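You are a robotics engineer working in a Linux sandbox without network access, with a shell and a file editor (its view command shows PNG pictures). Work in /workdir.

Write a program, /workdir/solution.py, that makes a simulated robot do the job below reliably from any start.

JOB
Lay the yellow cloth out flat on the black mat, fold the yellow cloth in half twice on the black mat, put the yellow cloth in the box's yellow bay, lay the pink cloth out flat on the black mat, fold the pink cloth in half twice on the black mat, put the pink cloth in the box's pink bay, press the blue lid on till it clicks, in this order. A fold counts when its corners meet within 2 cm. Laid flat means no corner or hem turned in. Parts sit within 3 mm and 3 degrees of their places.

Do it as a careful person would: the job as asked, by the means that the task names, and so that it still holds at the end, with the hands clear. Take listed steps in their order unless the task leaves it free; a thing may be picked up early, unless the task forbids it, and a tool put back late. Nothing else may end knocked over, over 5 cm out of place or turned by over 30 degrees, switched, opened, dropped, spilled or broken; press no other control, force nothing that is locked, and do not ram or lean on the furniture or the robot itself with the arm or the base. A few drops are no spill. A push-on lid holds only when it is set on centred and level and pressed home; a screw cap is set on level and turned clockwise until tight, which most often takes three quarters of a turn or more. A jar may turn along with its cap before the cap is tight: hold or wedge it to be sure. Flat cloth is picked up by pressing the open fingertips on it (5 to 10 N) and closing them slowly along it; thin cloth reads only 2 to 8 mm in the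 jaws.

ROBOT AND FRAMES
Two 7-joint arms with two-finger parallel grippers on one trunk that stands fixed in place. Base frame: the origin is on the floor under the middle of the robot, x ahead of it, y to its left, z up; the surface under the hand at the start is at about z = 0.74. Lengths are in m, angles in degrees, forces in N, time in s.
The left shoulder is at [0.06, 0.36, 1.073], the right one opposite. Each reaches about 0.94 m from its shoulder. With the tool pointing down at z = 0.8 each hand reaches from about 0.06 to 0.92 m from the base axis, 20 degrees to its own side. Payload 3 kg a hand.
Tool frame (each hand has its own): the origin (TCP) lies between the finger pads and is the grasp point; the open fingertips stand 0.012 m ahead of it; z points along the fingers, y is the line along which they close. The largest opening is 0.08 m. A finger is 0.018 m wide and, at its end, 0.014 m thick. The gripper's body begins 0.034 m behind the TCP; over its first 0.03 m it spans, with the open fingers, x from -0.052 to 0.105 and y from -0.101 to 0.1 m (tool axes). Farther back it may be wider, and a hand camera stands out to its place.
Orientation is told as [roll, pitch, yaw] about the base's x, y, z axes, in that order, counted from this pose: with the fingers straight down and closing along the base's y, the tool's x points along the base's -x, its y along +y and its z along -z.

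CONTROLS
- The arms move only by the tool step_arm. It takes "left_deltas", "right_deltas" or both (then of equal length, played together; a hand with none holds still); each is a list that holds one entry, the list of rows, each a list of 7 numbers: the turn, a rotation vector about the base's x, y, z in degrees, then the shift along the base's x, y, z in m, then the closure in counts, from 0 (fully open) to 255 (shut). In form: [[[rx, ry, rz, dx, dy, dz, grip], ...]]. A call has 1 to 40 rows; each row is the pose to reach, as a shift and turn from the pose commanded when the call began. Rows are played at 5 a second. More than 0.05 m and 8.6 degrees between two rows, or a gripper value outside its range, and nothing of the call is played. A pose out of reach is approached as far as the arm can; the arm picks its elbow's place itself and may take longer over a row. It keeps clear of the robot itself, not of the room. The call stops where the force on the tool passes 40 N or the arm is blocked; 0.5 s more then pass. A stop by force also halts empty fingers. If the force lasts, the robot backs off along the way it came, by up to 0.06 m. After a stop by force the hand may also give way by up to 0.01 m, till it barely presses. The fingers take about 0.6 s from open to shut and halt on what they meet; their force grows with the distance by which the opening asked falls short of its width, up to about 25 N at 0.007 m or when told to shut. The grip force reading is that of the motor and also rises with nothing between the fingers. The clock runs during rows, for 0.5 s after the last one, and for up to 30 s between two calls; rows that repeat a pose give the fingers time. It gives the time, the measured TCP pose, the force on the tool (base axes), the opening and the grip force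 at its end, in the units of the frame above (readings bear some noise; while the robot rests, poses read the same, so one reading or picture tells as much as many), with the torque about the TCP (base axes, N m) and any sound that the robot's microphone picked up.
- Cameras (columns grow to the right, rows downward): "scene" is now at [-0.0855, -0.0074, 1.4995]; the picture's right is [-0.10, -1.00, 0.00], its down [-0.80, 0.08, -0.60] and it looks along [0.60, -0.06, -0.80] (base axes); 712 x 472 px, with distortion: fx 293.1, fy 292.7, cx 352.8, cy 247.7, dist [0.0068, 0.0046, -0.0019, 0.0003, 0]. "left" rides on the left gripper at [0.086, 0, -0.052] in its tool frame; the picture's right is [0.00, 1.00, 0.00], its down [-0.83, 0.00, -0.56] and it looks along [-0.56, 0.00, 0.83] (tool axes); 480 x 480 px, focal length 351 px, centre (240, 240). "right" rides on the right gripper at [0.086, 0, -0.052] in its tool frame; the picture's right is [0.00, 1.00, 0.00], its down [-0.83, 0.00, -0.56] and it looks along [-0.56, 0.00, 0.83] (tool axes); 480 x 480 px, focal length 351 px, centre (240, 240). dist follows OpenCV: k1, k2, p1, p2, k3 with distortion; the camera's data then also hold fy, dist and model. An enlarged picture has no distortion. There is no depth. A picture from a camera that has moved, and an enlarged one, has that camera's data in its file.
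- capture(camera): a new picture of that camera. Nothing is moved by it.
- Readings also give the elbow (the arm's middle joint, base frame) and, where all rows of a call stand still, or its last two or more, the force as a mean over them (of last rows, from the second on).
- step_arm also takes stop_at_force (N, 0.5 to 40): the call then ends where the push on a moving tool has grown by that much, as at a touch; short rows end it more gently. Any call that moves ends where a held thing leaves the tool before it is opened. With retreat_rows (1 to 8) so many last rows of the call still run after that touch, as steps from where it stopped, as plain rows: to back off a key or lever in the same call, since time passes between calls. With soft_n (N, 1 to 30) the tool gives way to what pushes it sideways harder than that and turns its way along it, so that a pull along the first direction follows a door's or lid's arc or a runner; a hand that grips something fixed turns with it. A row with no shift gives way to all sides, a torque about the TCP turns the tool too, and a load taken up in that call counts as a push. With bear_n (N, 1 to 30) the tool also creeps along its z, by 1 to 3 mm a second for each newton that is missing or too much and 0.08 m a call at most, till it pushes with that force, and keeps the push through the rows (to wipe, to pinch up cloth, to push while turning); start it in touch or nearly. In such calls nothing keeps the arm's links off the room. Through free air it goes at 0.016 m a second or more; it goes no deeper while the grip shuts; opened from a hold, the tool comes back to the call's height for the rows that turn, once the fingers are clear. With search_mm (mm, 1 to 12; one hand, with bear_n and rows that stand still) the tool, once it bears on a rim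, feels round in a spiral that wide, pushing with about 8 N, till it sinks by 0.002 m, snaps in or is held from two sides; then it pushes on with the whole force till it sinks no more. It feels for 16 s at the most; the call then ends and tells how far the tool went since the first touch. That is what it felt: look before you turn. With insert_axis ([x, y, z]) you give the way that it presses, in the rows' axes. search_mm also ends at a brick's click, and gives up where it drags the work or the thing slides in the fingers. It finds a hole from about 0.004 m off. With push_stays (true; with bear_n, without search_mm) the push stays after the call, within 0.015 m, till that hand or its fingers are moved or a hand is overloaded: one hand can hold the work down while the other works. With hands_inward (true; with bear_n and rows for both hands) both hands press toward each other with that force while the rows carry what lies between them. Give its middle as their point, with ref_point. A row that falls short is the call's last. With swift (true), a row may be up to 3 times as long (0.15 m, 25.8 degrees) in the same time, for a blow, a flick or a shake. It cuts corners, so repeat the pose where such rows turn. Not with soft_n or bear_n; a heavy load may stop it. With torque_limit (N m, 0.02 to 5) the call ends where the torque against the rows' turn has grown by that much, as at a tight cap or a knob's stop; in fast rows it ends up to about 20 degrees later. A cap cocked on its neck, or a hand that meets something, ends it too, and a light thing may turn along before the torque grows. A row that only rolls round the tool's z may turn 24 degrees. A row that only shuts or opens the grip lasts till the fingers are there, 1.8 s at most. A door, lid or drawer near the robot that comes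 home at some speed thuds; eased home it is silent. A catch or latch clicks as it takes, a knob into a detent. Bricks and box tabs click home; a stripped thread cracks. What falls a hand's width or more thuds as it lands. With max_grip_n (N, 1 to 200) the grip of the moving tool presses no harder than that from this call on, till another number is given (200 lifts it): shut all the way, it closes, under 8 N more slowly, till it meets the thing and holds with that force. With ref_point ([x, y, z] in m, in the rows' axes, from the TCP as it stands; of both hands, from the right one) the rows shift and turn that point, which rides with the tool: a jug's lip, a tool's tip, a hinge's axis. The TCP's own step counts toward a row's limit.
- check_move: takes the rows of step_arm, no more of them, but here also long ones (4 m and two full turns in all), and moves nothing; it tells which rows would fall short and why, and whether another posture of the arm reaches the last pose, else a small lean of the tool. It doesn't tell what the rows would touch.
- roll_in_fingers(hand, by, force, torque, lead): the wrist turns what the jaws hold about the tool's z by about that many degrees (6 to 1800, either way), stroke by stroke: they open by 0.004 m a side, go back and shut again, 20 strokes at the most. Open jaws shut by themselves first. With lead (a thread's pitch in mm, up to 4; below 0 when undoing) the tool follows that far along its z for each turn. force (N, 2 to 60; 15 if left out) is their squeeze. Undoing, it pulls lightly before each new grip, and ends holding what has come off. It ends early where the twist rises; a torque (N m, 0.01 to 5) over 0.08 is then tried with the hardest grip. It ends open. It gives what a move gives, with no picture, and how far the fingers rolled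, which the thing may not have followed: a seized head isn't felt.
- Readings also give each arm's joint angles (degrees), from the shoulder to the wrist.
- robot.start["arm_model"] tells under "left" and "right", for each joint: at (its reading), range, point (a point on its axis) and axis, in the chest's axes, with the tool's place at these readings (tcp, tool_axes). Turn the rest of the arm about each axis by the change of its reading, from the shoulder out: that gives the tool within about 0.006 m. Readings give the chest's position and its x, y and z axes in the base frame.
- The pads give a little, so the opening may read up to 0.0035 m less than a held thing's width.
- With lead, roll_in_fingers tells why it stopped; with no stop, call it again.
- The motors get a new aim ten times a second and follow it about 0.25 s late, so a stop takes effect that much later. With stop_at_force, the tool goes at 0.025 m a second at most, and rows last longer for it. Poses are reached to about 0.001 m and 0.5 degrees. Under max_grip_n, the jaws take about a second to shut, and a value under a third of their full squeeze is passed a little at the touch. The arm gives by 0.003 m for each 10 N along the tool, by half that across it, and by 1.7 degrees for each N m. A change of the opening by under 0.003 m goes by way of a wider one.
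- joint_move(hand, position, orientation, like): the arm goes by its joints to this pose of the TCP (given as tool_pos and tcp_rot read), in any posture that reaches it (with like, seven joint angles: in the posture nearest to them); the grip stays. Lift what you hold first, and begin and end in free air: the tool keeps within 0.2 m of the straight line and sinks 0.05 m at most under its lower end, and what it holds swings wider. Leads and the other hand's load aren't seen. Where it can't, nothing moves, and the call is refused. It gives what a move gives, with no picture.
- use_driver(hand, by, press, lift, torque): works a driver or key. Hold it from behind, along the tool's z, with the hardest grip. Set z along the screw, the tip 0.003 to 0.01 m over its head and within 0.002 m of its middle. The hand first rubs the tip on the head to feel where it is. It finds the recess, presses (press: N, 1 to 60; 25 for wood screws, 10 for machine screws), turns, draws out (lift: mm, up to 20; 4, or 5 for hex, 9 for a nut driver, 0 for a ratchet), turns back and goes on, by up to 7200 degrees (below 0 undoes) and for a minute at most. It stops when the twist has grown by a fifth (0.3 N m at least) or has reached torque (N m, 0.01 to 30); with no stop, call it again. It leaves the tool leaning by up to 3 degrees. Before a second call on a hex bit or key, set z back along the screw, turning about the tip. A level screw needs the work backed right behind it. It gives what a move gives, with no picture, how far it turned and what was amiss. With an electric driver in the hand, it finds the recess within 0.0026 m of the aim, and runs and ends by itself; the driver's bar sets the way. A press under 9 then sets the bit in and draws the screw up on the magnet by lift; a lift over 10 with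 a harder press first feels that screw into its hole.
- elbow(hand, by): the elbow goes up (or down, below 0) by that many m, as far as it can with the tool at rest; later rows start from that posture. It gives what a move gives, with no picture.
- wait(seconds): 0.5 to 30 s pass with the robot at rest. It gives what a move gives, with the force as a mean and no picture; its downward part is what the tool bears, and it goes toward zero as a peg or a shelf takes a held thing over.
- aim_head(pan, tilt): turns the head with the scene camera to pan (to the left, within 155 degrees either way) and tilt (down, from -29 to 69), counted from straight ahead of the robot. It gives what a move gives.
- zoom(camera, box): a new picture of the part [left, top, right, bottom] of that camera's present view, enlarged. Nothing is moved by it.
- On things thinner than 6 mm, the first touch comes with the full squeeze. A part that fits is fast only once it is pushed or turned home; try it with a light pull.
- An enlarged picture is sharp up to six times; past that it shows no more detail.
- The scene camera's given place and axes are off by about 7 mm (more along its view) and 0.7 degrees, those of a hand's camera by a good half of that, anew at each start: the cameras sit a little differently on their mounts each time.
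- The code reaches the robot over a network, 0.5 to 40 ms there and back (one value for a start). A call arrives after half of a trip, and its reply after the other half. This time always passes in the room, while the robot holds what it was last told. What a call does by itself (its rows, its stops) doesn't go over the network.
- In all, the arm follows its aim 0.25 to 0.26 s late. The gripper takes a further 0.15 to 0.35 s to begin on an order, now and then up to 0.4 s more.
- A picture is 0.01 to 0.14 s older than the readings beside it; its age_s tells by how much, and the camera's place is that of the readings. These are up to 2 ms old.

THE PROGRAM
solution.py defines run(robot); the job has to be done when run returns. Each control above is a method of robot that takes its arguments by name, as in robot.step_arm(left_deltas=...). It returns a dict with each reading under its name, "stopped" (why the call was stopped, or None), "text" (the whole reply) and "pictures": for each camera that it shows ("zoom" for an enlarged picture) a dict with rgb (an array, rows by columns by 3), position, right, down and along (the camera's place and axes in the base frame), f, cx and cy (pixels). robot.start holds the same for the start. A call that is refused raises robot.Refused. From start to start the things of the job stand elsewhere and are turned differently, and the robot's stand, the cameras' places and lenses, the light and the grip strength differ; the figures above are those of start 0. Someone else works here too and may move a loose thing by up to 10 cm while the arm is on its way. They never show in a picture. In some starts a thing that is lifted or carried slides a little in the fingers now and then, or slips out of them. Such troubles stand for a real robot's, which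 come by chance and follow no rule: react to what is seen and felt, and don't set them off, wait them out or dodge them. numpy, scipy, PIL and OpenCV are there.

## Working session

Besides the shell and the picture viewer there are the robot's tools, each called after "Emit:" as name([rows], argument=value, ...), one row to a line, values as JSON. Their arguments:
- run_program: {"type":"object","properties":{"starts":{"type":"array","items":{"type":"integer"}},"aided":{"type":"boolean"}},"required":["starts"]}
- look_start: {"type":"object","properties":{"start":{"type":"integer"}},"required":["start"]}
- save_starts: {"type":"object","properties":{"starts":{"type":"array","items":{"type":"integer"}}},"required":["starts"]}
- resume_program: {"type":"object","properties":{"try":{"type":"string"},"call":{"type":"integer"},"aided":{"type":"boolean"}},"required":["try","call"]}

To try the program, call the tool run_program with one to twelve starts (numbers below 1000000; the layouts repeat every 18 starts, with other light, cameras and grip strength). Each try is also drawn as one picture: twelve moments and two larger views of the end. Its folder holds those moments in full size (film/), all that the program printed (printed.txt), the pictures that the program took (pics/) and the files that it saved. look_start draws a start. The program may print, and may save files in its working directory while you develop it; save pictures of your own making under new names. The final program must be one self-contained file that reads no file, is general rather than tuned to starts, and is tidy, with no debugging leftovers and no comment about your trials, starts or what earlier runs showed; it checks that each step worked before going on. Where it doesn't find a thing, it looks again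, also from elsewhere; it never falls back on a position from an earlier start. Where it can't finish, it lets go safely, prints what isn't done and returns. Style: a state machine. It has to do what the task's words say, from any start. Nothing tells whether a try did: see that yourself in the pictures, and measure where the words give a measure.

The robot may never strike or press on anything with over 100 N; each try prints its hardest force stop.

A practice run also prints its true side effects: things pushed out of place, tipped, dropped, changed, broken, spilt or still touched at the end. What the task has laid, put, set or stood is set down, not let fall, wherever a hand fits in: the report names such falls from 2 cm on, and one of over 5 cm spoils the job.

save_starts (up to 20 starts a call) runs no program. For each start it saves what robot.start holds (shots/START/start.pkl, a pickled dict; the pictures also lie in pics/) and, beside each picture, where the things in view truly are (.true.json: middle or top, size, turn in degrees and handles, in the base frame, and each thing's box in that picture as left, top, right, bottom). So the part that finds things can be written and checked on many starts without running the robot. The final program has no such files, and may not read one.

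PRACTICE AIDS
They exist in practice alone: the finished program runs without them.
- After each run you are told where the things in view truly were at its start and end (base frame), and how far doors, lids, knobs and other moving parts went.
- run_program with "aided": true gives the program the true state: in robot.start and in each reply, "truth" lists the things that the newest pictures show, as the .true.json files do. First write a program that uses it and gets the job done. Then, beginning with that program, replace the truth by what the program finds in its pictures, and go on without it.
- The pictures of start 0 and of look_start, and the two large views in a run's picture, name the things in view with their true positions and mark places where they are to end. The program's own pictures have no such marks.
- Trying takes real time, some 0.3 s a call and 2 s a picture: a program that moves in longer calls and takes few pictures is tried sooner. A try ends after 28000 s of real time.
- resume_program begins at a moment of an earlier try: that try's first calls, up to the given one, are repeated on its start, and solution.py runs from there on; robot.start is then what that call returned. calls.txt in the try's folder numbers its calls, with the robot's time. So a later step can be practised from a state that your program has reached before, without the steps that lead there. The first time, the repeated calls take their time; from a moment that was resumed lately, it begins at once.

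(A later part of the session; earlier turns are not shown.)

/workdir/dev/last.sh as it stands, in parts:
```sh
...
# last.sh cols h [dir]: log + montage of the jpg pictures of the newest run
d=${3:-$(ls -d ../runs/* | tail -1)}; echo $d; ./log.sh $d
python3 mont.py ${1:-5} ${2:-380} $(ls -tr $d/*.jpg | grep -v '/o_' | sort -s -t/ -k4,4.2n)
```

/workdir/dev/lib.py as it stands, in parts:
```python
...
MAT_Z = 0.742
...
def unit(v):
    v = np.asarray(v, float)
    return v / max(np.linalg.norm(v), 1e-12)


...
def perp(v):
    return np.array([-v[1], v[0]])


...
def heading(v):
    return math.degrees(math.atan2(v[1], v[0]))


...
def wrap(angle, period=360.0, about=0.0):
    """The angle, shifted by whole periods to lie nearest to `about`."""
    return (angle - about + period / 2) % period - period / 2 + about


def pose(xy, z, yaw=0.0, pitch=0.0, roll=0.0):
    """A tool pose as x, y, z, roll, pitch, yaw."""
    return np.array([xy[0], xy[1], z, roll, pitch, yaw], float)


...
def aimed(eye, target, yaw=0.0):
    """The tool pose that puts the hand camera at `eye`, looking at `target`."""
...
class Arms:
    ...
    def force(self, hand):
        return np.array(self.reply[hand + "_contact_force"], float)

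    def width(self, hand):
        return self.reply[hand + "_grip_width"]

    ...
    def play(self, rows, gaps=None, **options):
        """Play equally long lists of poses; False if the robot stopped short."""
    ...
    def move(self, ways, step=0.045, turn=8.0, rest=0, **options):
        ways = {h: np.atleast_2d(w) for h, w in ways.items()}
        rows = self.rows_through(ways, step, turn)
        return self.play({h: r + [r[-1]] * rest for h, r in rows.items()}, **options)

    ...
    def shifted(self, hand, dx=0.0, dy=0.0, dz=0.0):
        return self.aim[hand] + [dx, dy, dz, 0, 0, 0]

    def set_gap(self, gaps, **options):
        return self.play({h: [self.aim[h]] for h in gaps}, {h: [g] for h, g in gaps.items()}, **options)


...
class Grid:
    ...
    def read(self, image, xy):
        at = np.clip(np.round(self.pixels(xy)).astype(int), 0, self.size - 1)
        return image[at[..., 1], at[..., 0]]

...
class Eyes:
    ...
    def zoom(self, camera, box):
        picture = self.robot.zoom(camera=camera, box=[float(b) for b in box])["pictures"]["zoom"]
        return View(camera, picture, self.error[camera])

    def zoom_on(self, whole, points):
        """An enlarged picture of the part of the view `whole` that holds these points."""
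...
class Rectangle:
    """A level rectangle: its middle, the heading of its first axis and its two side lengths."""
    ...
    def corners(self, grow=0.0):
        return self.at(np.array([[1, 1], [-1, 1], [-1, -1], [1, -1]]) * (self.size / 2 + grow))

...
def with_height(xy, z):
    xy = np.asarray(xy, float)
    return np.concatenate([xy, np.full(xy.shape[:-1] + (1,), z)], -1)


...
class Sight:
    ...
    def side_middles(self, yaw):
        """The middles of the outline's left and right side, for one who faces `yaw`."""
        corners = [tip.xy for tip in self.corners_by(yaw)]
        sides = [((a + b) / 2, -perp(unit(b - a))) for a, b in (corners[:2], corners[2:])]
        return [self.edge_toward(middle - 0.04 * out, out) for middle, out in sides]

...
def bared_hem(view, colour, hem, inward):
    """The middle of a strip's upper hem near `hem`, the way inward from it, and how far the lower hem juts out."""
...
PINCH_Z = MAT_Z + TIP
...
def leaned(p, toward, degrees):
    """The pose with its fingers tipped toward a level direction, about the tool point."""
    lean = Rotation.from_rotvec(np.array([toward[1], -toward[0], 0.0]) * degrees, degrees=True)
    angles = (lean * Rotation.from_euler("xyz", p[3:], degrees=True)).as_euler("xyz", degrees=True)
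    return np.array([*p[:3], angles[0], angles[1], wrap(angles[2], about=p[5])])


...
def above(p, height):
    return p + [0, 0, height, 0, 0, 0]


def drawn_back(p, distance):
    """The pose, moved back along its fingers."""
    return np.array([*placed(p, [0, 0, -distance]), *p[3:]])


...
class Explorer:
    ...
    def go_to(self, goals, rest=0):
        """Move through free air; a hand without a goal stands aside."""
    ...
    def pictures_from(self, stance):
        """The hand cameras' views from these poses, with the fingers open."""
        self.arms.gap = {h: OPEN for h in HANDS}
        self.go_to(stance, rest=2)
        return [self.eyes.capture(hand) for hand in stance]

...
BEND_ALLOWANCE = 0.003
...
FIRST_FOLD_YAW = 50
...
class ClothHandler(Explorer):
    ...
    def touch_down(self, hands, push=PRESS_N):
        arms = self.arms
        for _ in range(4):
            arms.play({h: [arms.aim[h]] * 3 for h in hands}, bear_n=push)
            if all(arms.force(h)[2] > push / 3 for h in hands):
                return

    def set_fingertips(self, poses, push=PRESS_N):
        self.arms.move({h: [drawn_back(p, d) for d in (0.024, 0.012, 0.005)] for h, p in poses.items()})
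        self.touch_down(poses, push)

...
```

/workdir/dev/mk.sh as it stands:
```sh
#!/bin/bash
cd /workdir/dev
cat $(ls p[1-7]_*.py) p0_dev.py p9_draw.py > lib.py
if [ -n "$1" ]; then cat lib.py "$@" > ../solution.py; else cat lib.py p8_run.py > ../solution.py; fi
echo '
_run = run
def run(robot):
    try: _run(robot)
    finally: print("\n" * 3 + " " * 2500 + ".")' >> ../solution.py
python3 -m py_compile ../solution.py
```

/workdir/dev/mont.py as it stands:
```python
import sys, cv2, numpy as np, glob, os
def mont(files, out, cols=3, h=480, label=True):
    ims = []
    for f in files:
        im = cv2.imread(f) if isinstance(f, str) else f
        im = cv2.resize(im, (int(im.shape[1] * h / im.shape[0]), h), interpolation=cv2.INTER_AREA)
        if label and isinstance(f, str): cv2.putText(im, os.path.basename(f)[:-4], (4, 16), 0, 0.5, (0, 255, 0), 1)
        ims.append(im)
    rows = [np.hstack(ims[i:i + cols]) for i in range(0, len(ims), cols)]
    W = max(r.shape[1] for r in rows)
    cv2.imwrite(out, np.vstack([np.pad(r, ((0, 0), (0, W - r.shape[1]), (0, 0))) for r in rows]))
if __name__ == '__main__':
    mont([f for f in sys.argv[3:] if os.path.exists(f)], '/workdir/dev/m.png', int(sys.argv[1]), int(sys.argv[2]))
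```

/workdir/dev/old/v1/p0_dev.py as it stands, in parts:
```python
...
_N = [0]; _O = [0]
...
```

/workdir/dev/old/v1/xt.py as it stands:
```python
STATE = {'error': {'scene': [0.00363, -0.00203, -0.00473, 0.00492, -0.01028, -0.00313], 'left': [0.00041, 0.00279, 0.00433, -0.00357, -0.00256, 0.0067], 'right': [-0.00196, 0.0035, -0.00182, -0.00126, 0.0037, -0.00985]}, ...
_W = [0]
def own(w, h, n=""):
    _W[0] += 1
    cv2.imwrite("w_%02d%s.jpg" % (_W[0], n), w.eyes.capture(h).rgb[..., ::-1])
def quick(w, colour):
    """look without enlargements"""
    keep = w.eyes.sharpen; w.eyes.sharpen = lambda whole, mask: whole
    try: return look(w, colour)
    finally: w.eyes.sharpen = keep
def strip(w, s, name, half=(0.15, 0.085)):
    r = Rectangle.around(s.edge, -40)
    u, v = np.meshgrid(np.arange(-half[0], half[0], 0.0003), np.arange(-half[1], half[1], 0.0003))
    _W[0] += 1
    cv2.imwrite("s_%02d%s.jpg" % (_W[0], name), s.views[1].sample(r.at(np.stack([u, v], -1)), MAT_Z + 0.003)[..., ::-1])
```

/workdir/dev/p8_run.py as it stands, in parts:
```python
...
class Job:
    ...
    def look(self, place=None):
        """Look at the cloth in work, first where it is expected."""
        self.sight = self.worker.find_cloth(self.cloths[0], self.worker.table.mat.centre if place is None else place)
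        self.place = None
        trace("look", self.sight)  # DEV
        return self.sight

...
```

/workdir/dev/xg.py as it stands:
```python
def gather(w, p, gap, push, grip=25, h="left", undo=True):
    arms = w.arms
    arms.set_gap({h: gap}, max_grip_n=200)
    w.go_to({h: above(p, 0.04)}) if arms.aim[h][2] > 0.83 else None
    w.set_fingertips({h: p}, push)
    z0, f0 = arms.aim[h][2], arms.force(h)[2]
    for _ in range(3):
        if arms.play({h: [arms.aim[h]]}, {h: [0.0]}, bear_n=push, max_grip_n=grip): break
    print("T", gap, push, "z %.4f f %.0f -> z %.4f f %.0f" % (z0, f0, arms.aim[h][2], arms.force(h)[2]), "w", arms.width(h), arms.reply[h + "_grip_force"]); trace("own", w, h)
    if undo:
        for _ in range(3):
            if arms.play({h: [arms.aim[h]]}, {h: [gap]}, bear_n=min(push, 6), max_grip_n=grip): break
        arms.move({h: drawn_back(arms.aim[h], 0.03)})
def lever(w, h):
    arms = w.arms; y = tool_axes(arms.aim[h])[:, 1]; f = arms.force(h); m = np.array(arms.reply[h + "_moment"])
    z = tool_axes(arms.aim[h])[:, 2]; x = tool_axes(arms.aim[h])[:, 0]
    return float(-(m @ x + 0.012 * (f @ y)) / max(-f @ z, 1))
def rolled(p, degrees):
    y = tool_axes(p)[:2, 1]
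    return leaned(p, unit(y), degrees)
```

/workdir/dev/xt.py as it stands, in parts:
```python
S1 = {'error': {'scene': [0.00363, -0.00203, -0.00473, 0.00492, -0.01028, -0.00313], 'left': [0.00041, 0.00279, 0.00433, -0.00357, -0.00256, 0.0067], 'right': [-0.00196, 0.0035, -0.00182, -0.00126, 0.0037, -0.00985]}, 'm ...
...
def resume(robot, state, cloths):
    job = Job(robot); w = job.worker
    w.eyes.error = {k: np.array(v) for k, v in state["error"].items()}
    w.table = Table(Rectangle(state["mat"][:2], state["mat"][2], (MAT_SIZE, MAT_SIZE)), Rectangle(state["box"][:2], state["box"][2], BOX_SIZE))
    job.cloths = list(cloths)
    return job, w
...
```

View /workdir/start0/pics/000_scene.png

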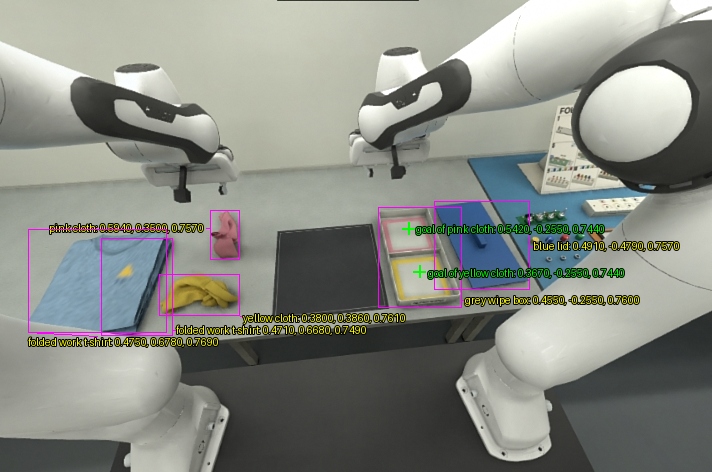

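```bash
cd /workdir/dev; ls -ltr old old/v1 | awk '{print $5,$8,$9}' | tr '\n' ';'; echo; ls -ltrd ../runs/* | awk '{print $8,$9}' | sed 's/..\/runs\///' | tr '\n' ';'; ls ../runs/020_start5 ../runs/035_start1
```

```text
  ;  ;1959 20:16 p0_dev.py;20257 20:16 p1_core.py;12682 20:16 p2_cloth.py;4227 20:16 p3_box.py;11178 20:16 p4_plan.py;10434 20:16 p5_hands.py;1473 20:16 p9_draw.py;6257 20:16 x1.py;3719 20:16 x2.py;1665 20:16 x3.py;886 20:16 xt.py;385 20:16 e20.py;1132 20:16 e24.py;477 20:16 e25.py;1082 20:16 e26.py;248 20:16 e27.py;2028 20:16 e28.py;1363 20:16 e29.py;  ;  ;  ;2486515 16:25 m1.png;2430045 16:25 m2.png;1332 16:26 e1.py;1298 16:28 e2.py;5474 16:32 xlib.py;2161 16:32 e3.py;6171 16:39 e4.py;2252 16:44 t1.py;718 16:48 t2.py;7276 16:50 e5.py;388 16:50 t3.py;345 17:02 t4.py;539 17:05 t5.py;2742 17:06 t6.py;7040 17:07 xw.py;398 17:07 e6.py;8816 17:11 old_p2.txt;444 17:11 t7.py;4055 17:12 xf.py;466 17:12 e7.py;2131 17:23 e8.py;2953 17:29 e9.py;6381 17:31 xs.py;654 17:31 e10.py;891054 17:36 m0.png;2848 17:38 e11.py;1224 17:41 xt.py;2248 17:41 e12.py;2262 17:45 e13.py;2493 17:49 e14.py;1889 17:55 e16.py;853 18:05 xh.py;1775 18:05 e15.py;1459 18:07 e17.py;6577 18:19 p4_old.txt;385 18:19 e20.py;612 18:19 t8.py;2067 18:34 e21.py;1263 18:43 e22.py;6257 18:47 x1.py;1407 19:06 e23.py;1132 19:12 e24.py;1082 19:35 e26.py;248 19:51 e27.py;1665 19:51 x3.py;3719 19:54 x2.py;477 19:54 e25.py;2028 20:04 e28.py;1363 20:07 e29.py;4096 20:16 v1;23136 23:22 p5_v2.py;
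16:25 002_start1;16:27 003_start1;16:30 004_start4;16:30 004_start2;16:30 004_start3;16:30 004_start1;16:35 005_start3;16:35 005_start1;16:41 006_start3;16:43 006_start2;16:52 007_start4;16:59 007_start5;16:59 007_start3;17:00 007_start16;17:05 008_start16;17:10 009_start16;17:15 010_start3;17:17 010_start5;17:19 010_start4;17:20 010_start16;17:28 011_start5;17:30 012_start5;17:36 013_start5;17:40 014_start5;17:42 015_start5;17:46 016_start5;17:51 017_start5;17:54 018_start5;17:58 019_start5;18:03 020_start5;18:06 021_start5;18:12 022_start5;18:21 023_start0;18:21 023_start1;18:21 023_start2;18:21 023_start3;18:31 024_start1;18:31 024_start0;18:42 025_start1;18:45 026_start1;18:52 027_start2;18:53 027_start1;18:54 027_start3;18:55 027_start0;19:05 028_start1;19:11 029_start1;19:16 030_start1;19:26 031_start1;19:33 032_start1;19:40 033_start1;19:44 034_start1;19:48 035_start1;19:50 036_start1;19:52 037_start1;19:59 038_start1;20:05 039_start3;20:05 039_start4;20:07 040_start3;20:08 041_start3;20:49 042_start4;21:36 042_start0;21:47 043_start1;21:51 044_start1;21:54 045_start1;21:58 046_start1;22:08 047_start1;22:11 048_start1;22:14 049_start1;22:17 050_start1;22:20 051_start1;22:28 052_start1;22:38 053_start1;22:41 054_start1;22:46 055_start1;22:58 056_start1;23:08 057_start1;23:13 058_start1;23:20 059_start1;23:26 060_start1;23:29 061_start1;23:31 062_start1;23:35 063_start1;23:39 064_start1;23:41 065_start1;23:47 066_start1;../runs/020_start5:
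01_sight.jpg
01_sight.pkl
02_sight.jpg
02_sight.pkl
03_sight.jpg
03_sight.pkl
04_sight.jpg
04_sight.pkl
calls.txt
film
film.png
pics
printed.txt
solution.py
w_01a.jpg
w_02a.jpg
w_03b.jpg
w_04b.jpg
w_05a.jpg
w_06a.jpg
w_07b.jpg
w_08b.jpg
w_09a.jpg
w_10a.jpg
w_11b.jpg
w_12b.jpg

../runs/035_start1:
01_sight.pkl
calls.txt
film
film.png
pics
printed.txt
s_01c.jpg
s_10in.jpg
solution.py
w_02scoop.jpg
w_03hang.jpg
w_04.jpg
w_05.jpg
w_06.jpg
w_07.jpg
w_08.jpg
w_09free.jpg
```

```bash
cd /workdir/dev/old; cat e9.py e11.py e12.py e13.py e14.py | cut -c1-220 | head -150
```

```text
STATE = {'error': {'scene': [-0.01166, -0.00152, 0.00619, -0.01867, -0.01388, 0.00905], 'left': [0.00301, 0.00325, 0.00423, 0.00202, 0.00764, 0.0181], 'right': [-0.00191, 0.00136, -0.00673, 0.00031, -0.00043, 0.0127]}, '
def watch(w, cam, target, name, half=0.05):
    whole = w.wholes[cam] = w.wholes.get(cam) or w.eyes.capture(cam)
    v = w.eyes.zoom_on(whole, np.array(target) + np.array(list(itertools.product((-half, half), (-half, half), (0, 0.03)))))
    cv2.imwrite("w_%s.jpg" % name, v.rgb[::-1, ::-1, ::-1])


def scoop(w, name, edge, out, reach, clear, roll, still, push=6, steps=8):
    """edge: point on the hem; inner finger's face `reach` inside, outer finger's face `clear` outside."""
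    arms = w.arms; h = "left"; t = [*edge, MAT_Z]
    gap = reach + clear
    print("TRIAL", name, reach, clear, roll, still)
    p = leaned(pose(edge - out * (reach - clear) / 2, PINCH_Z + 0.001, wrap(heading(out) + 90, 180, -90)), -out, roll)
    arms.gap[h] = gap
    arms.travel({h: p + [0, 0, 0.045, 0, 0, 0]}, rest=0)
    arms.play({h: [p + [0, 0, dz, 0, 0, 0] for dz in (0.024, 0.014, 0.009)]})
    w.touch_down([h], push)
    gaps = np.linspace(gap, 0, steps + 1)[1:]
    rows = [arms.shifted(h, *(-out * still * (gap - g) / 2)) for g in gaps]
    arms.play({h: rows[:steps // 2]}, {h: list(gaps[:steps // 2])}, bear_n=push)
    watch(w, "right", t, name + "a")
    arms.play({h: rows[steps // 2:]}, {h: list(gaps[steps // 2:])}, bear_n=push)
    if arms.width(h) > 0.01: arms.set_gap({h: 0})
    watch(w, "right", t, name + "b")
    arms.move({h: arms.shifted(h, dz=0.035)}, step=0.02)
    watch(w, "right", t, name + "c")
    arms.move({h: arms.shifted(h, *(out * gap * (1 + still) / 2), dz=-0.03)}, step=0.015)
    arms.set_gap({h: 0.03})
    arms.move({h: arms.shifted(h, dz=0.05)})
    watch(w, "right", t, name + "d")

def run(robot):
    w = Work(robot); w.restore(STATE); w.wholes = {}
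    s = w.look("yellow"); r = report(s)
    short = int(np.argmin(r.size)); out = r.axes[short] * np.sign(r.axes[short] @ direction(-120)); along = perp(out)
    far = along * np.sign(along[0])
    pts = outline(s.footprint, s.grid)
    near = lambda q: pts[np.argmin(np.linalg.norm(pts - q, axis=1))]
    e1 = near(r.centre + far * 0.14 + out * 0.015)
    w.arms.travel({"left": pose(e1, 0.9, -30), "right": aimed([*(e1 + direction(-85) * 0.27), MAT_Z + 0.15], [*e1, MAT_Z], 95)})
    scoop(w, "1", e1, far, 0.025, 0.005, 2, 1)
    w.wholes = {}
    e2 = near(r.centre - out * 0.1 + far * 0.02)
    w.arms.travel({"left": pose(e2, 0.9, -30), "right": aimed([*(e2 + direction(-60) * 0.27), MAT_Z + 0.17], [*e2, MAT_Z], 120)})
    scoop(w, "2", e2, -out, 0.025, 0.005, 0, 0)
    w.wholes = {}
    e3 = near(r.centre + out * 0.1 - far * 0.03)
    w.arms.travel({"left": pose(e3, 0.9, -30), "right": aimed([*(e3 + direction(-60) * 0.27), MAT_Z + 0.17], [*e3, MAT_Z], 120)})
    scoop(w, "3", e3, out, 0.045, -0.01, 1, 1)
STATE = {'error': {'scene': [-0.01166, -0.00152, 0.00619, -0.01867, -0.01388, 0.00905], 'left': [0.00301, 0.00325, 0.00423, 0.00202, 0.00764, 0.0181], 'right': [-0.00191, 0.00136, -0.00673, 0.00031, -0.00043, 0.0127]}, '
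def watch(w, cam, target, name, half=0.04):
    whole = w.wholes[cam] = w.wholes.get(cam) or w.eyes.capture(cam)
    v = w.eyes.zoom_on(whole, np.array(target) + np.array(list(itertools.product((-half, half), (-half, half), (0, 0.05)))))
    cv2.imwrite("w_%s.jpg" % name, v.rgb[::-1, ::-1, ::-1])

def mom(w, h, out):
    return round(float(np.array(w.arms.reply[h + "_moment"])[:2] @ perp(out)), 3), round(w.arms.force(h)[2], 1), round(w.arms.measured(h)[2], 4)

def trial(w, name, edge, out, reach, clear, roll, still, push=6, steps=6):
    arms = w.arms; h = "left"; t = [*edge, MAT_Z]
    gap = reach + clear
    print("TRIAL", name, reach, clear, roll, still)
    p = leaned(pose(edge - out * (reach - clear) / 2, PINCH_Z + 0.001, wrap(heading(out) + 90, 180, -90)), -out, roll)
    arms.gap[h] = gap
    arms.move({h: p + [0, 0, 0.045, 0, 0, 0]})
    arms.play({h: [p + [0, 0, dz, 0, 0, 0] for dz in (0.024, 0.014, 0.007)]})
    w.touch_down([h], push)
    print("  moment", mom(w, h, out))
    gaps = np.linspace(gap, 0, steps + 1)[1:]
    rows = [arms.shifted(h, *(-out * still * (gap - g) / 2)) for g in gaps]
    arms.play({h: rows[:steps // 2]}, {h: list(gaps[:steps // 2])}, bear_n=push)
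    print("  moment", mom(w, h, out))
    watch(w, "right", t, name + "a")
    arms.play({h: rows[steps // 2:]}, {h: list(gaps[steps // 2:])}, bear_n=push)
    if arms.width(h) > 0.01: arms.set_gap({h: 0})
    print("  width", arms.width(h), mom(w, h, out))
    ok = arms.move({h: arms.shifted(h, *(-out * 0.01), dz=0.035)}, step=0.02)
    print("  width", arms.width(h), ok)
    watch(w, "right", t, name + "c")
    arms.move({h: leaned(pose(edge - out * 0.008, PINCH_Z + 0.006, p[5]), out, 10)}, step=0.015)
    arms.set_gap({h: 0.03})
    arms.move({h: arms.shifted(h, dz=0.05)})
    watch(w, "right", t, name + "d")

def run(robot):
    w = Work(robot); w.restore(STATE); w.wholes = {}
    s = w.look("yellow"); r = report(s)
    print([t for t in robot.capture(camera="left").get("truth", []) if "yellow cloth" in t["name"]])
    cs = [t.xy for t in corners_of(s, r)]
    a, b = cs[1], cs[2]
    out = -perp(unit(b - a)); out *= np.sign(out @ (a - s.centre))
    e = edge_points(s, a, b, 0.06)
    w.arms.travel({"left": pose(e[1], 0.9, -90), "right": aimed([*(e[1] + direction(-100) * 0.27), MAT_Z + 0.15], [*e[1], MAT_Z], 80)})
    for i, (k, reach, clear, roll, still) in enumerate([(1, 0.025, 0.005, 3, 1), (0, 0.025, 0.005, 6, 1), (1, 0.018, 0.007, 4, 1), (0, 0.035, 0.007, 3, 1)]):
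        trial(w, str(i), e[k], out, reach, clear, roll, still)
    s = w.look("yellow"); r = report(s)
def scoop1(w, h, edge, out, yaw, reach, clear, roll, push=6, steps=6):
    arms = w.arms; gap = reach + clear
    p = leaned(pose(edge - out * (reach - clear) / 2, PINCH_Z + 0.001, yaw), -out, roll)
    arms.gap[h] = gap
    arms.travel({h: p + [0, 0, 0.06, 0, 0, 0]}, rest=0)
    arms.play({h: [p + [0, 0, dz, 0, 0, 0] for dz in (0.03, 0.016, 0.008)]})
    w.touch_down([h], push)
    print("  moment", mom(w, h, out))
    gaps = np.linspace(gap, 0, steps + 1)[1:]
    rows = [arms.shifted(h, *(-out * (gap - g) / 2)) for g in gaps]
    arms.play({h: rows}, {h: list(gaps)}, bear_n=push)
    if arms.width(h) > 0.008: arms.set_gap({h: 0})
    print("  width", arms.width(h), mom(w, h, out))

def run(robot):
    w = Work(robot); w.restore(STATE); w.wholes = {}; arms = w.arms
    s = w.look("yellow"); r = report(s); truth(w, "yellow")
    long = int(np.argmax(r.size)); go = r.axes[long] * np.sign(r.axes[long][0])
    pts = outline(s.footprint, s.grid); d = pts - r.centre
    e = pts[np.argmin(np.abs(cross(go, d)) + (d @ go > 0))]; t = pts[np.argmin(np.abs(cross(go, d)) + (d @ go < 0))]
    print("edge", e, t, go)
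    arms.travel({"left": pose(e, 0.9, wrap(heading(go) + 90, 180, -90)), "right": aimed([*(r.centre + direction(-110) * 0.30), MAT_Z + 0.19], [*r.centre, MAT_Z + 0.03], 70)})
    reach = 0.03; h = "left"; mid = [*r.centre, MAT_Z]
    scoop1(w, h, e, -go, wrap(heading(go) + 90, 180, -90), reach, 0.007, 2.5)
    watch(w, "right", mid, half=0.1)
    p = arms.aim[h]; end = t - go * (reach - 0.006); R = dist(p[:2], end) / 2; way = []
    for k in np.linspace(0, 1, 13)[1:]:
        share = 0.5 * (k + (1 - math.cos(math.pi * k)) / 2)
        way.append(leaned(pose(p[:2] + (end - p[:2]) * share, PINCH_Z + 0.018 * k + 0.9 * R * math.sin(math.pi * k), p[5]), -go, 0))
        way[-1] = leaned(way[-1], -go, 25 * k)
    for part in (way[:3], way[3:6], way[6:9], way[9:]):
        arms.move({h: part}); watch(w, "right", mid, half=0.1)
    arms.set_gap({h: 0.03}); watch(w, "right", mid, half=0.1)
    arms.move({h: [arms.shifted(h, *(go * 0.012), 0.012), arms.shifted(h, *(go * 0.025), 0.04), arms.shifted(h, *(go * 0.025), 0.08)]})
    watch(w, "right", mid, half=0.1)
    s = w.look("yellow"); r = report(s); truth(w, "yellow")
def grab(w, h, p, gap, shift, push=6, steps=6, lift=None, name=""):
    arms = w.arms
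    arms.gap[h] = gap
    out = tool_axes(p)[:2, 1] * (np.sign(tool_axes(p)[:2, 1] @ -shift) or 1)
    arms.move({h: p + [0, 0, 0.06, 0, 0, 0]})
    arms.play({h: [p + [0, 0, dz, 0, 0, 0] for dz in (0.03, 0.016, 0.007)]})
    w.touch_down([h], push)
    print("  moment", mom(w, h, out))
    t = [*p[:2], MAT_Z]
    gaps = np.linspace(gap, 0, steps + 1)[1:]
    rows = [arms.shifted(h, *(shift * (gap - g) / 2)) for g in gaps]
    for part in (slice(0, steps // 2), slice(steps // 2, steps)):
        for _ in range(3):
            ok = arms.play({h: rows[part]}, {h: list(gaps[part])}, bear_n=push)
            if ok: break
            print(arms.reply["stopped"])
        print("  width", arms.width(h), mom(w, h, out))
        if part.start == 0: watch(w, "right", t, name, half=0.05)
```

```bash
cd /workdir/dev; python3 mont.py 6 300 ../runs/013_start5/*.jpg ../runs/014_start5/*.jpg ../runs/012_start5/*.jpg; ls ../runs/01[2-9]_start5/*.jpg | wc -l
```

```text
86
```

View /workdir/dev/m.png

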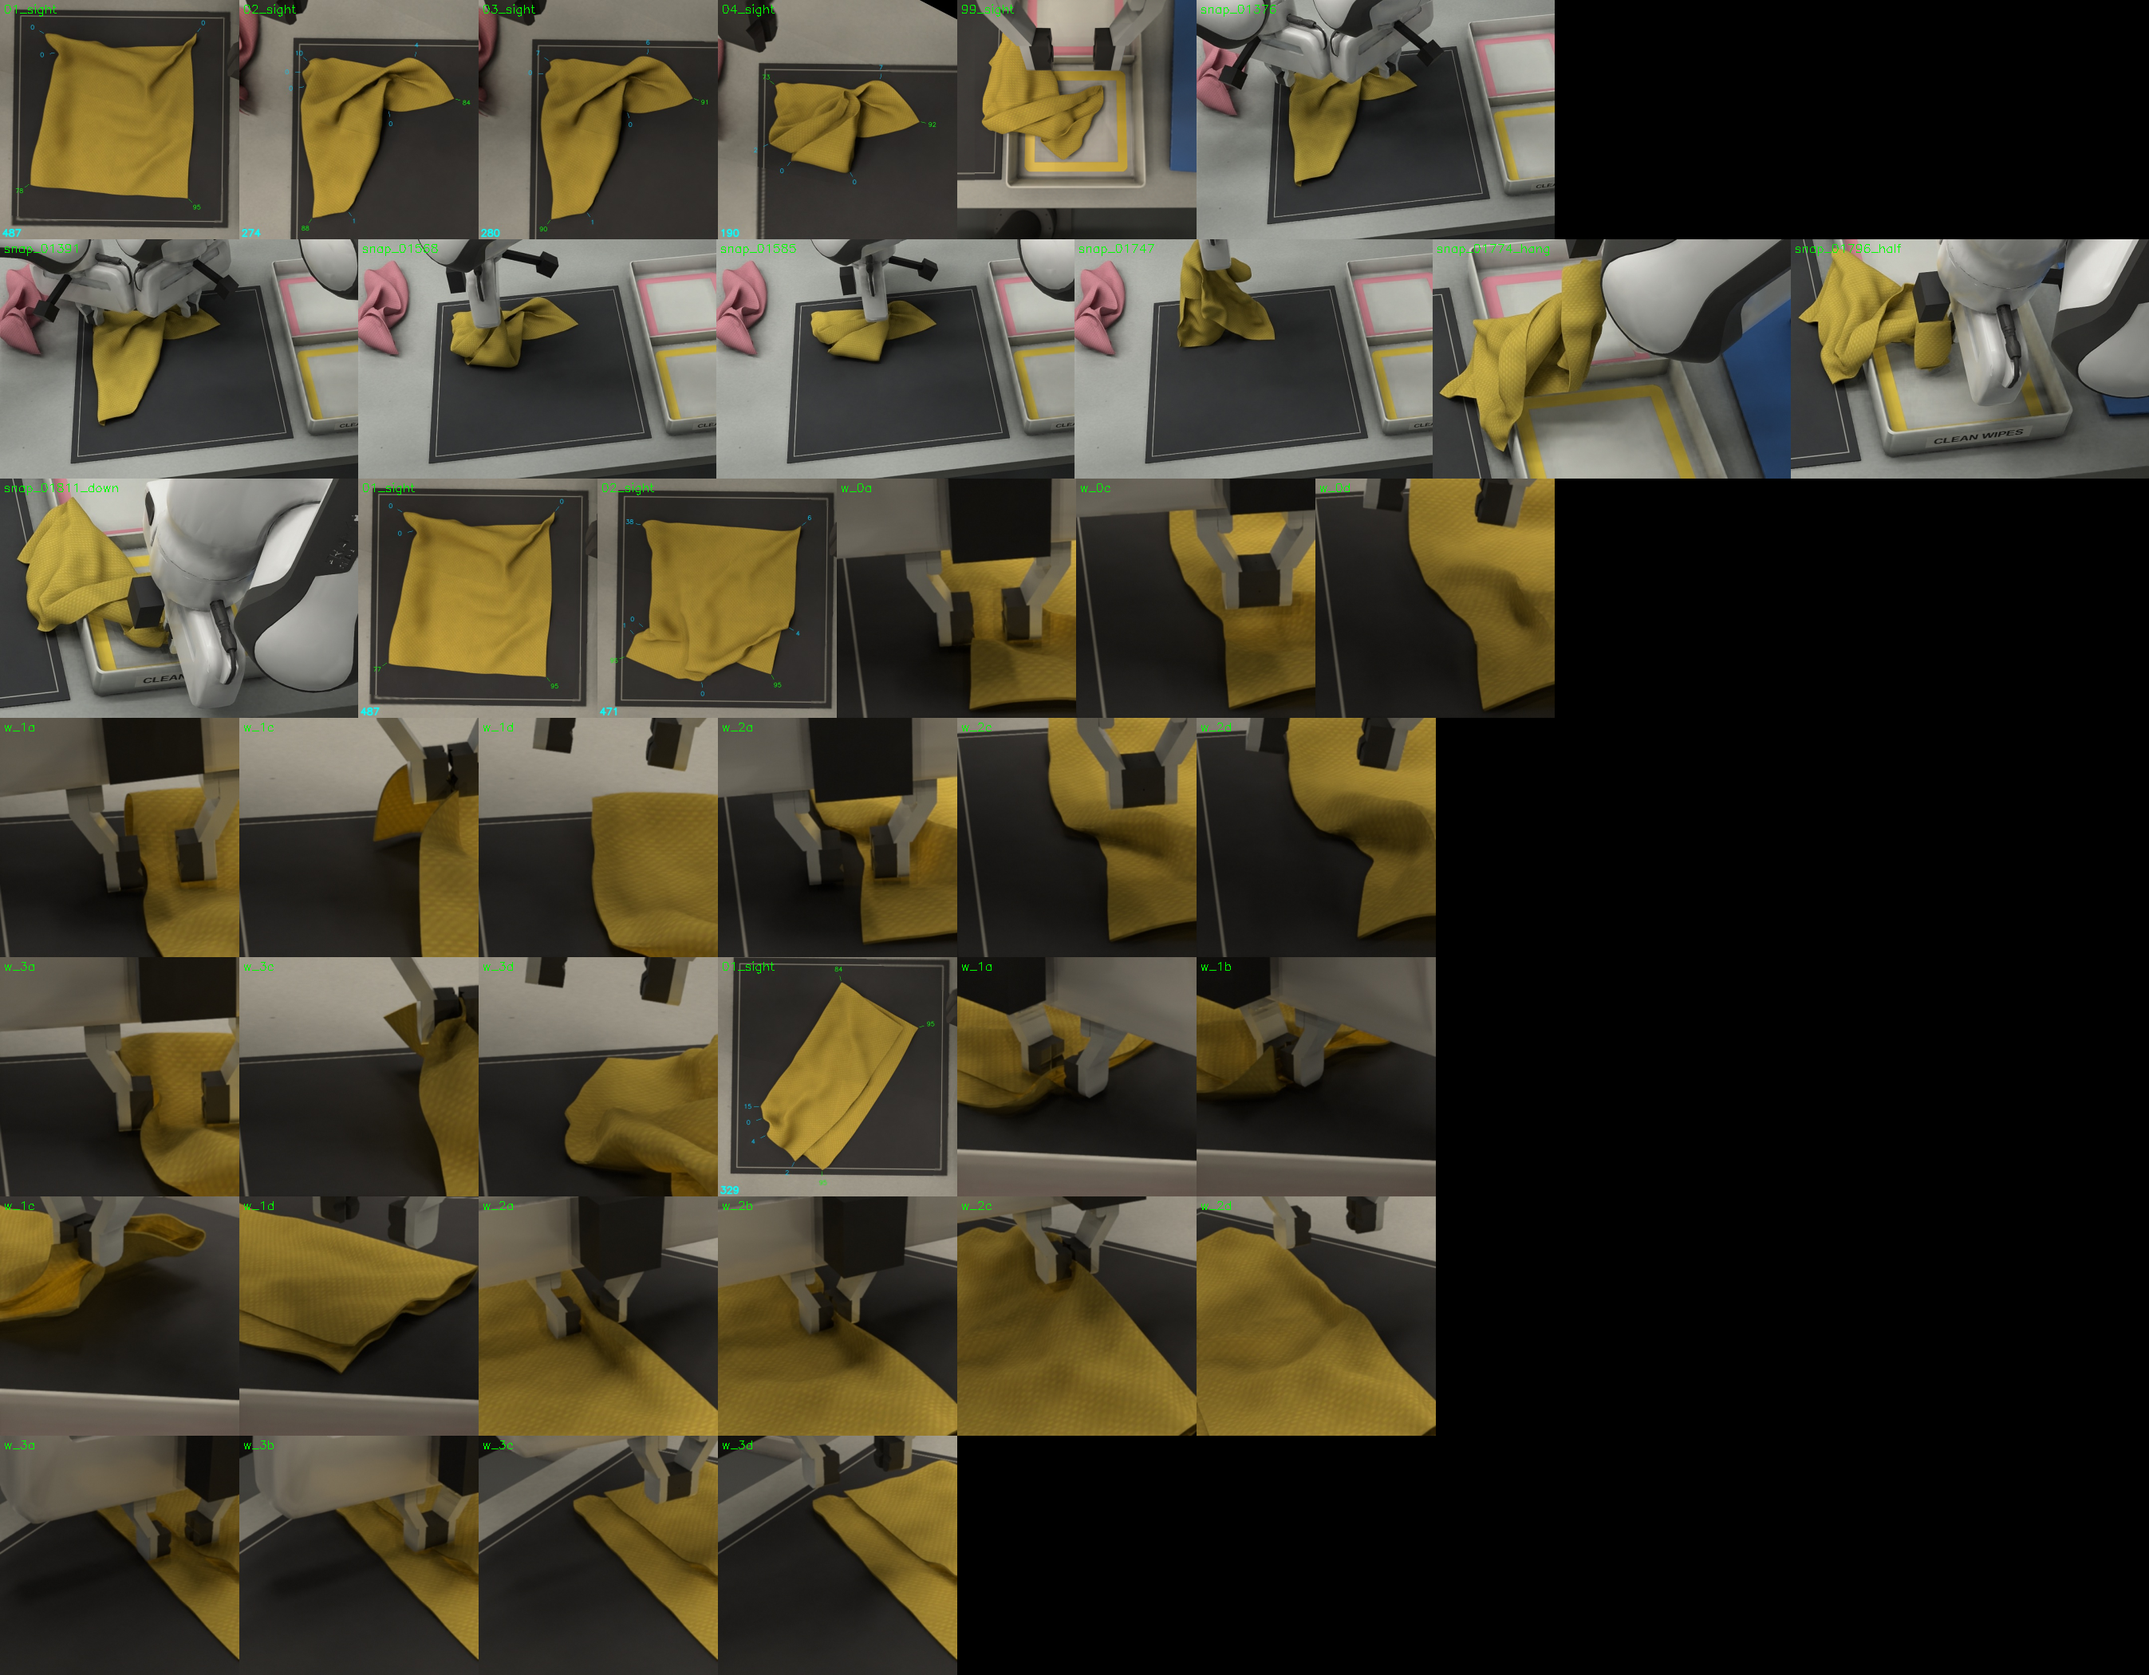

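```bash
cd /workdir/dev; for r in 015 016 017 018 019 020 021 022; do echo $r $(ls ../runs/${r}_start5/*.jpg | wc -l); done; python3 mont.py 7 280 ../runs/016_start5/*.jpg ../runs/017_start5/*.jpg ../runs/015_start5/*.jpg
```

```text
015 9
016 11
017 6
018 6
019 14
020 16
021 6
022 16
```

View /workdir/dev/m.png

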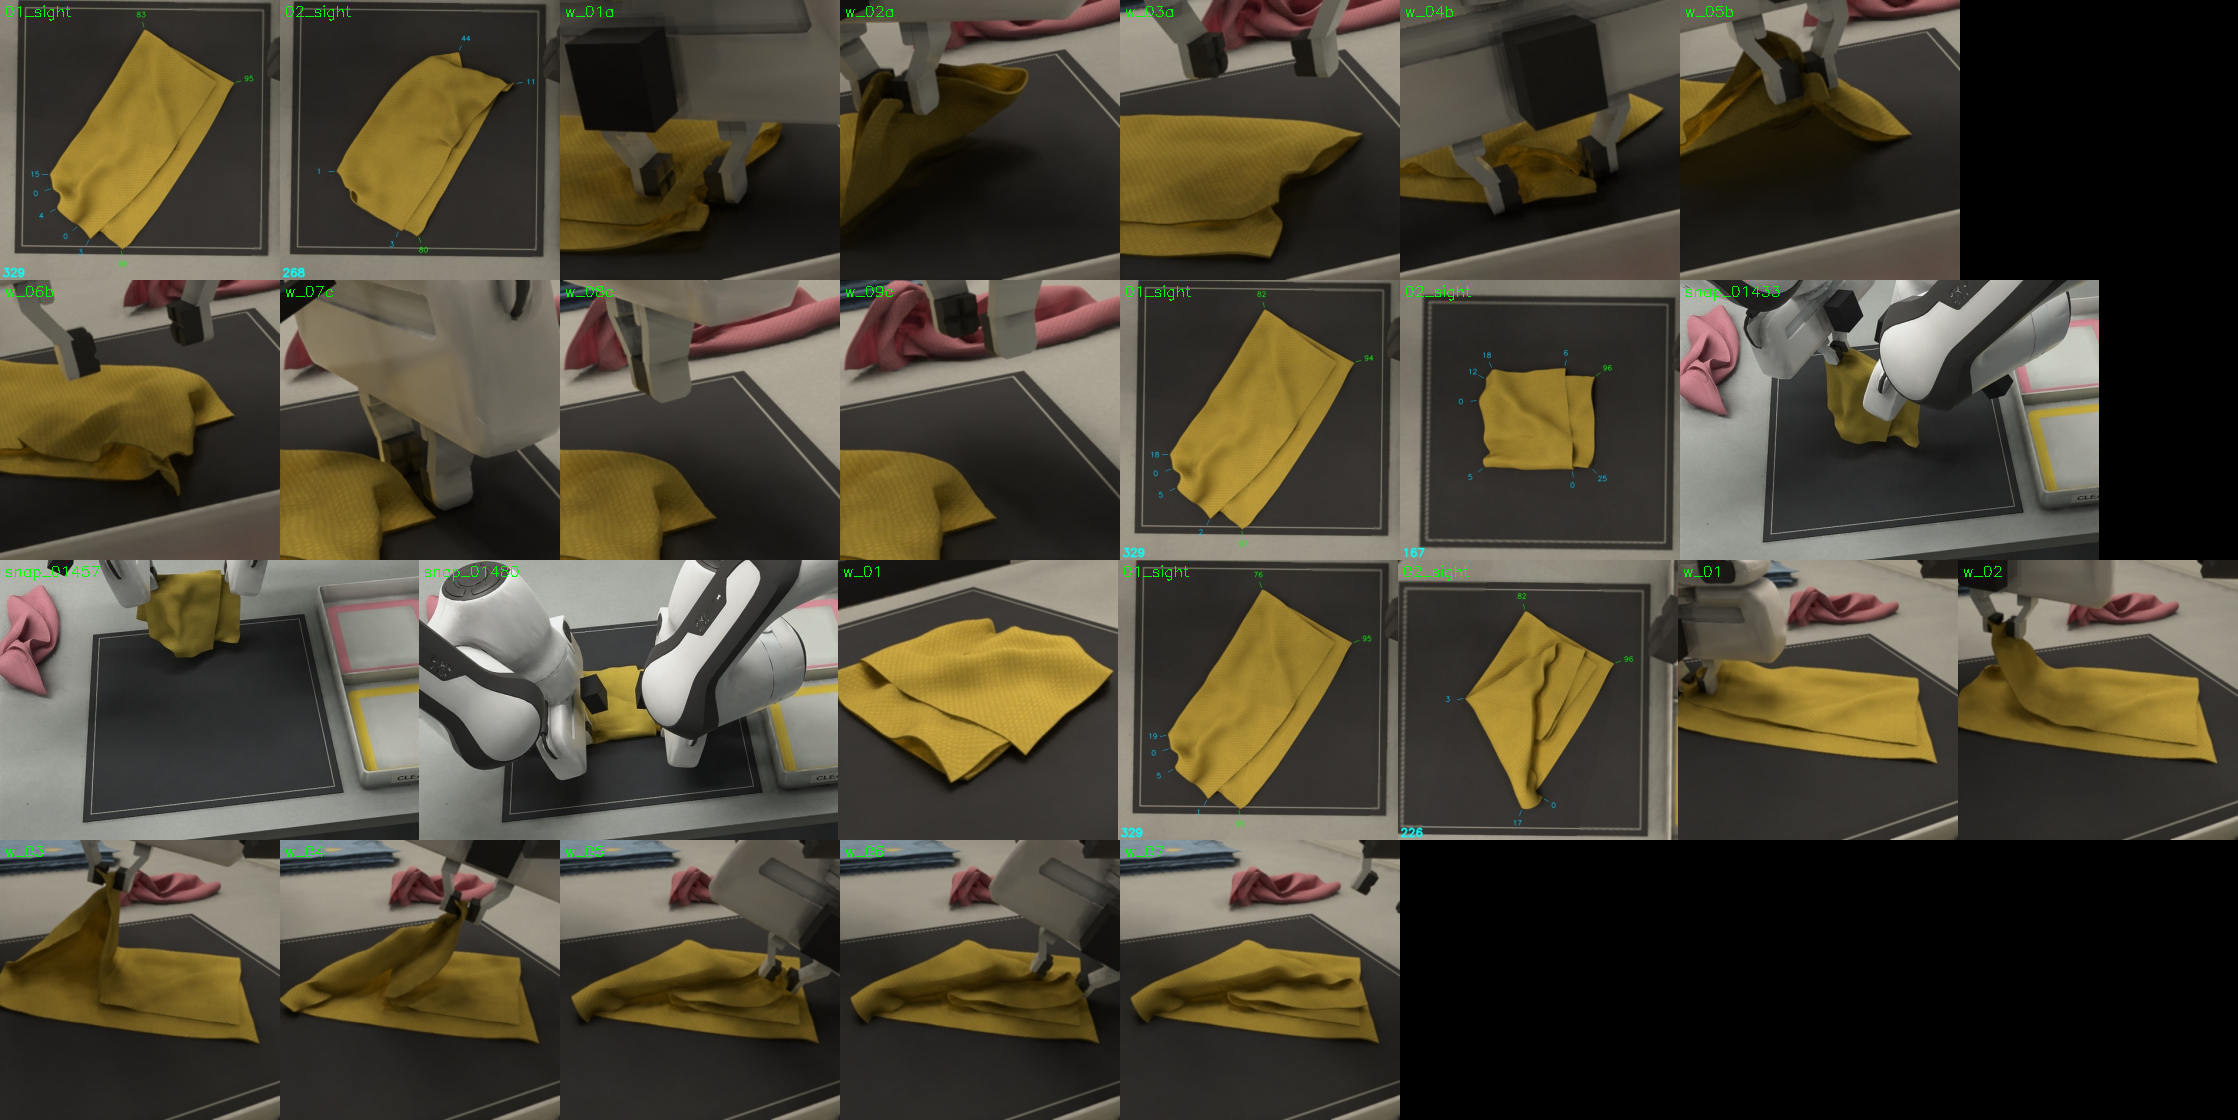

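```bash
cd /workdir/dev; cat > xh.py <<'EOF'
def variant():
    k = int(open("/workdir/dev/variant.txt").read()); open("/workdir/dev/variant.txt", "w").write(str(k + 1)); print("VARIANT", k); return k
def wide_pic(w):
    _O[0] += 1; cv2.imwrite("%02d_own%02d.jpg" % (_N[0], _O[0]), w.eyes.zoom("left", [90, 170, 390, 470]).rgb[60:400, :, ::-1])
def see_hem(w, colour, hem, inward):
    yaw = wrap(heading(inward), about=-90)
    whole = w.pictures_from({"left": aimed([*(hem - inward * 0.04), MAT_Z + 0.17], [*hem, MAT_Z], yaw)})[0]
    close = w.eyes.zoom_on(whole, with_height(Rectangle(hem, yaw, (0.06, 0.09)).corners(), MAT_Z))
    upper, square, bared = bared_hem(close, colour, hem, inward); print("bared %.4f" % bared, round(wrap(heading(square) - yaw), 1))
    return upper, square, bared
def hem_pose(upper, square, back, lean):
    return leaned(pose(upper - square * back, PINCH_Z + 0.008 * math.sin(math.radians(lean)), wrap(heading(square), about=-90)), square, lean)
def hem_trial(w, p, gap, push, strokes, grip=200, undo=True):
    arms = w.arms; h = "left"
    arms.set_gap({h: gap}, max_grip_n=200)
    if arms.aim[h][2] > 0.83: w.go_to({h: above(p, 0.075)})
    w.set_fingertips({h: rolled(p, strokes[0][0])}, push)
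    roll = strokes[0][0]
    for r, g in strokes:
        if r != roll:
            arms.play({h: [rolled(arms.aim[h], r - roll)] * 3}, bear_n=push); roll = r
        lv = lever(w, h)
        for _ in range(3):
            if arms.play({h: [arms.aim[h]]}, {h: [g]}, bear_n=push, max_grip_n=grip): break
        print("  stroke", r, g, "lever %.3f" % lv, "w", arms.width(h), arms.force(h).round()); wide_pic(w)
    arms.move({h: arms.shifted(h, dz=0.015)}, rest=2); print("  lifted", arms.width(h)); wide_pic(w)
    if undo:
        arms.move({h: above(p, 0.005)}); w.touch_down([h])
        for _ in range(3):
            if arms.play({h: [arms.aim[h]]}, {h: [gap]}, bear_n=5, max_grip_n=200): break
        arms.move({h: drawn_back(arms.aim[h], 0.03)}); wide_pic(w)
def strip_frame(job):
    sight = job.look(); hem, spine = sight.side_middles(FIRST_FOLD_YAW - 90); inward = unit(spine - hem)
    return hem - BEND_ALLOWANCE * perp(inward), inward
EOF
cat > e41.py <<'EOF'
def run(robot):
    job, w = resume(robot, S1, ["pink"]); k = variant()
    hem, inward = strip_frame(job)
    upper, square, bared = see_hem(w, "pink", hem, inward)
    p = hem_pose(upper, square, 0.003, 22)
    if k == 0: hem_trial(w, p, 0.034, 5, [(0, 0.0)]); hem_trial(w, p, 0.034, 5, [(0, 0.0)])
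    if k == 1: hem_trial(w, p, 0.066, 5, [(2, 0.054), (-2, 0.042), (0, 0.03), (0, 0.0)])
    if k == 2: hem_trial(w, p, 0.034, 8, [(0.6, 0.0)]); hem_trial(w, p, 0.034, 8, [(-0.6, 0.0)])
EOF
echo 0 > variant.txt; ./mk.sh p8_run.py xt.py xg.py xh.py e41.py; grep -n '^ *29[0-9]' ../runs/060_start1/calls.txt | cut -c1-150
```

```text
290:290 325.2 s step_arm
291:291 326.3 s step_arm
292:292 327.9 s step_arm
293:293 327.9 s capture
294:294 327.9 s zoom
295:295 329.5 s step_arm
296:296 331.4 s step_arm
297:297 332.7 s step_arm
298:298 333.8 s step_arm
299:299 339.3 s step_arm
```

Emit:
resume_program(try="060_start1", call=294)

```text
start 1: the program ran to its end; ended at 363 s after 39 calls; force stops 0; side effects: none; picture: runs/067_start1/film.png
truly, at the start (base frame, m): yellow cloth middle [0.449, 0.402, 0.761]; black mat top [0.545, 0.07, 0.742], turned -90.0 degrees; box's yellow bay top [0.467, -0.205, 0.744], turned -90.0 degrees; pink cloth middle [0.72, 0.404, 0.755]; box's pink bay top [0.642, -0.205, 0.744], turned -90.0 degrees; blue lid middle [0.555, -0.412, 0.757], turned -93.0 degrees; grey wipe box middle [0.555, -0.205, 0.76], turned -90.0 degrees; folded work t-shirt middle [0.575, 0.728, 0.769], turned -89.0 degrees; folded work t-shirt middle [0.571, 0.718, 0.749], turned -91.0 degrees
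truly, at the end (base frame, m): yellow cloth middle [0.449, 0.402, 0.761]; black mat top [0.545, 0.07, 0.742], turned -90.0 degrees; box's yellow bay top [0.467, -0.205, 0.744], turned -90.0 degrees; pink cloth middle [0.541, 0.074, 0.745]; box's pink bay top [0.642, -0.205, 0.744], turned -90.0 degrees; blue lid middle [0.555, -0.412, 0.757], turned -93.0 degrees; grey wipe box middle [0.555, -0.205, 0.76], turned -90.0 degrees; ring nut middle [0.49, -0.625, 0.744], turned -90.0 degrees; yellow knob middle [0.565, -0.615, 0.749], turned -160.0 degrees; thumb nut middle [0.425, -0.66, 0.746], turned -90.0 degrees; ring nut middle [0.49, -0.672, 0.744], turned -90.0 degrees; blue knob middle [0.565, -0.667, 0.749], turned -110.0 degrees; thumb nut middle [0.425, -0.72, 0.746], turned -90.0 degrees; ring nut middle [0.49, -0.719, 0.744], turned -90.0 degrees; red knob middle [0.565, -0.719, 0.749], turned -50.0 degrees; ring nut middle [0.49, -0.766, 0.744], turned -90.0 degrees
                                                                                                                                                                                                                                                                                                                                                                                                                                                                                                                                                                                                                                                                                                                                                                                                                                                                                                                                                                                                                                                                                                                                                                                                                                                                                                                                                                                                                                                            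                                                                                                                                                                                                                                                                                                                                                                                                                                                                                                                                                                                                                                                                                                                                                                                                                                                                                                                                                                                                                                                                                                                                      .
```

Emit:
resume_program(try="060_start1", call=294)

```text
start 1: the program ran to its end; ended at 360 s after 35 calls; force stops 0; side effects: none; picture: runs/068_start1/film.png
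truly, at the start (base frame, m): yellow cloth middle [0.449, 0.402, 0.761]; black mat top [0.545, 0.07, 0.742], turned -90.0 degrees; box's yellow bay top [0.467, -0.205, 0.744], turned -90.0 degrees; pink cloth middle [0.72, 0.404, 0.755]; box's pink bay top [0.642, -0.205, 0.744], turned -90.0 degrees; blue lid middle [0.555, -0.412, 0.757], turned -93.0 degrees; grey wipe box middle [0.555, -0.205, 0.76], turned -90.0 degrees; folded work t-shirt middle [0.575, 0.728, 0.769], turned -89.0 degrees; folded work t-shirt middle [0.571, 0.718, 0.749], turned -91.0 degrees
truly, at the end (base frame, m): yellow cloth middle [0.449, 0.402, 0.761]; black mat top [0.545, 0.07, 0.742], turned -90.0 degrees; box's yellow bay top [0.467, -0.205, 0.744], turned -90.0 degrees; pink cloth middle [0.539, 0.079, 0.746]; box's pink bay top [0.642, -0.205, 0.744], turned -90.0 degrees; blue lid middle [0.555, -0.412, 0.757], turned -93.0 degrees; grey wipe box middle [0.555, -0.205, 0.76], turned -90.0 degrees; ring nut middle [0.49, -0.625, 0.744], turned -90.0 degrees; yellow knob middle [0.565, -0.615, 0.749], turned -160.0 degrees; thumb nut middle [0.425, -0.66, 0.746], turned -90.0 degrees; ring nut middle [0.49, -0.672, 0.744], turned -90.0 degrees; blue knob middle [0.565, -0.667, 0.749], turned -110.0 degrees; thumb nut middle [0.425, -0.72, 0.746], turned -90.0 degrees; ring nut middle [0.49, -0.719, 0.744], turned -90.0 degrees; red knob middle [0.565, -0.719, 0.749], turned -50.0 degrees; ring nut middle [0.49, -0.766, 0.744], turned -90.0 degrees
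                                                                                                                                                                                                                                                                                                                                                                                                                                                                                                                                                                                                                                                                                                                                                                                                                                                                                                                                                                                                                                                                                                                                                                                                                                                                                                                                                                                                                                                                                                                                                                                                                                                                                                                                                                                                                                                                                                                                                                                                                                                                                                                                                                                                                                                                                                                                                                                                                                                                                                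                                                                                                  .
```

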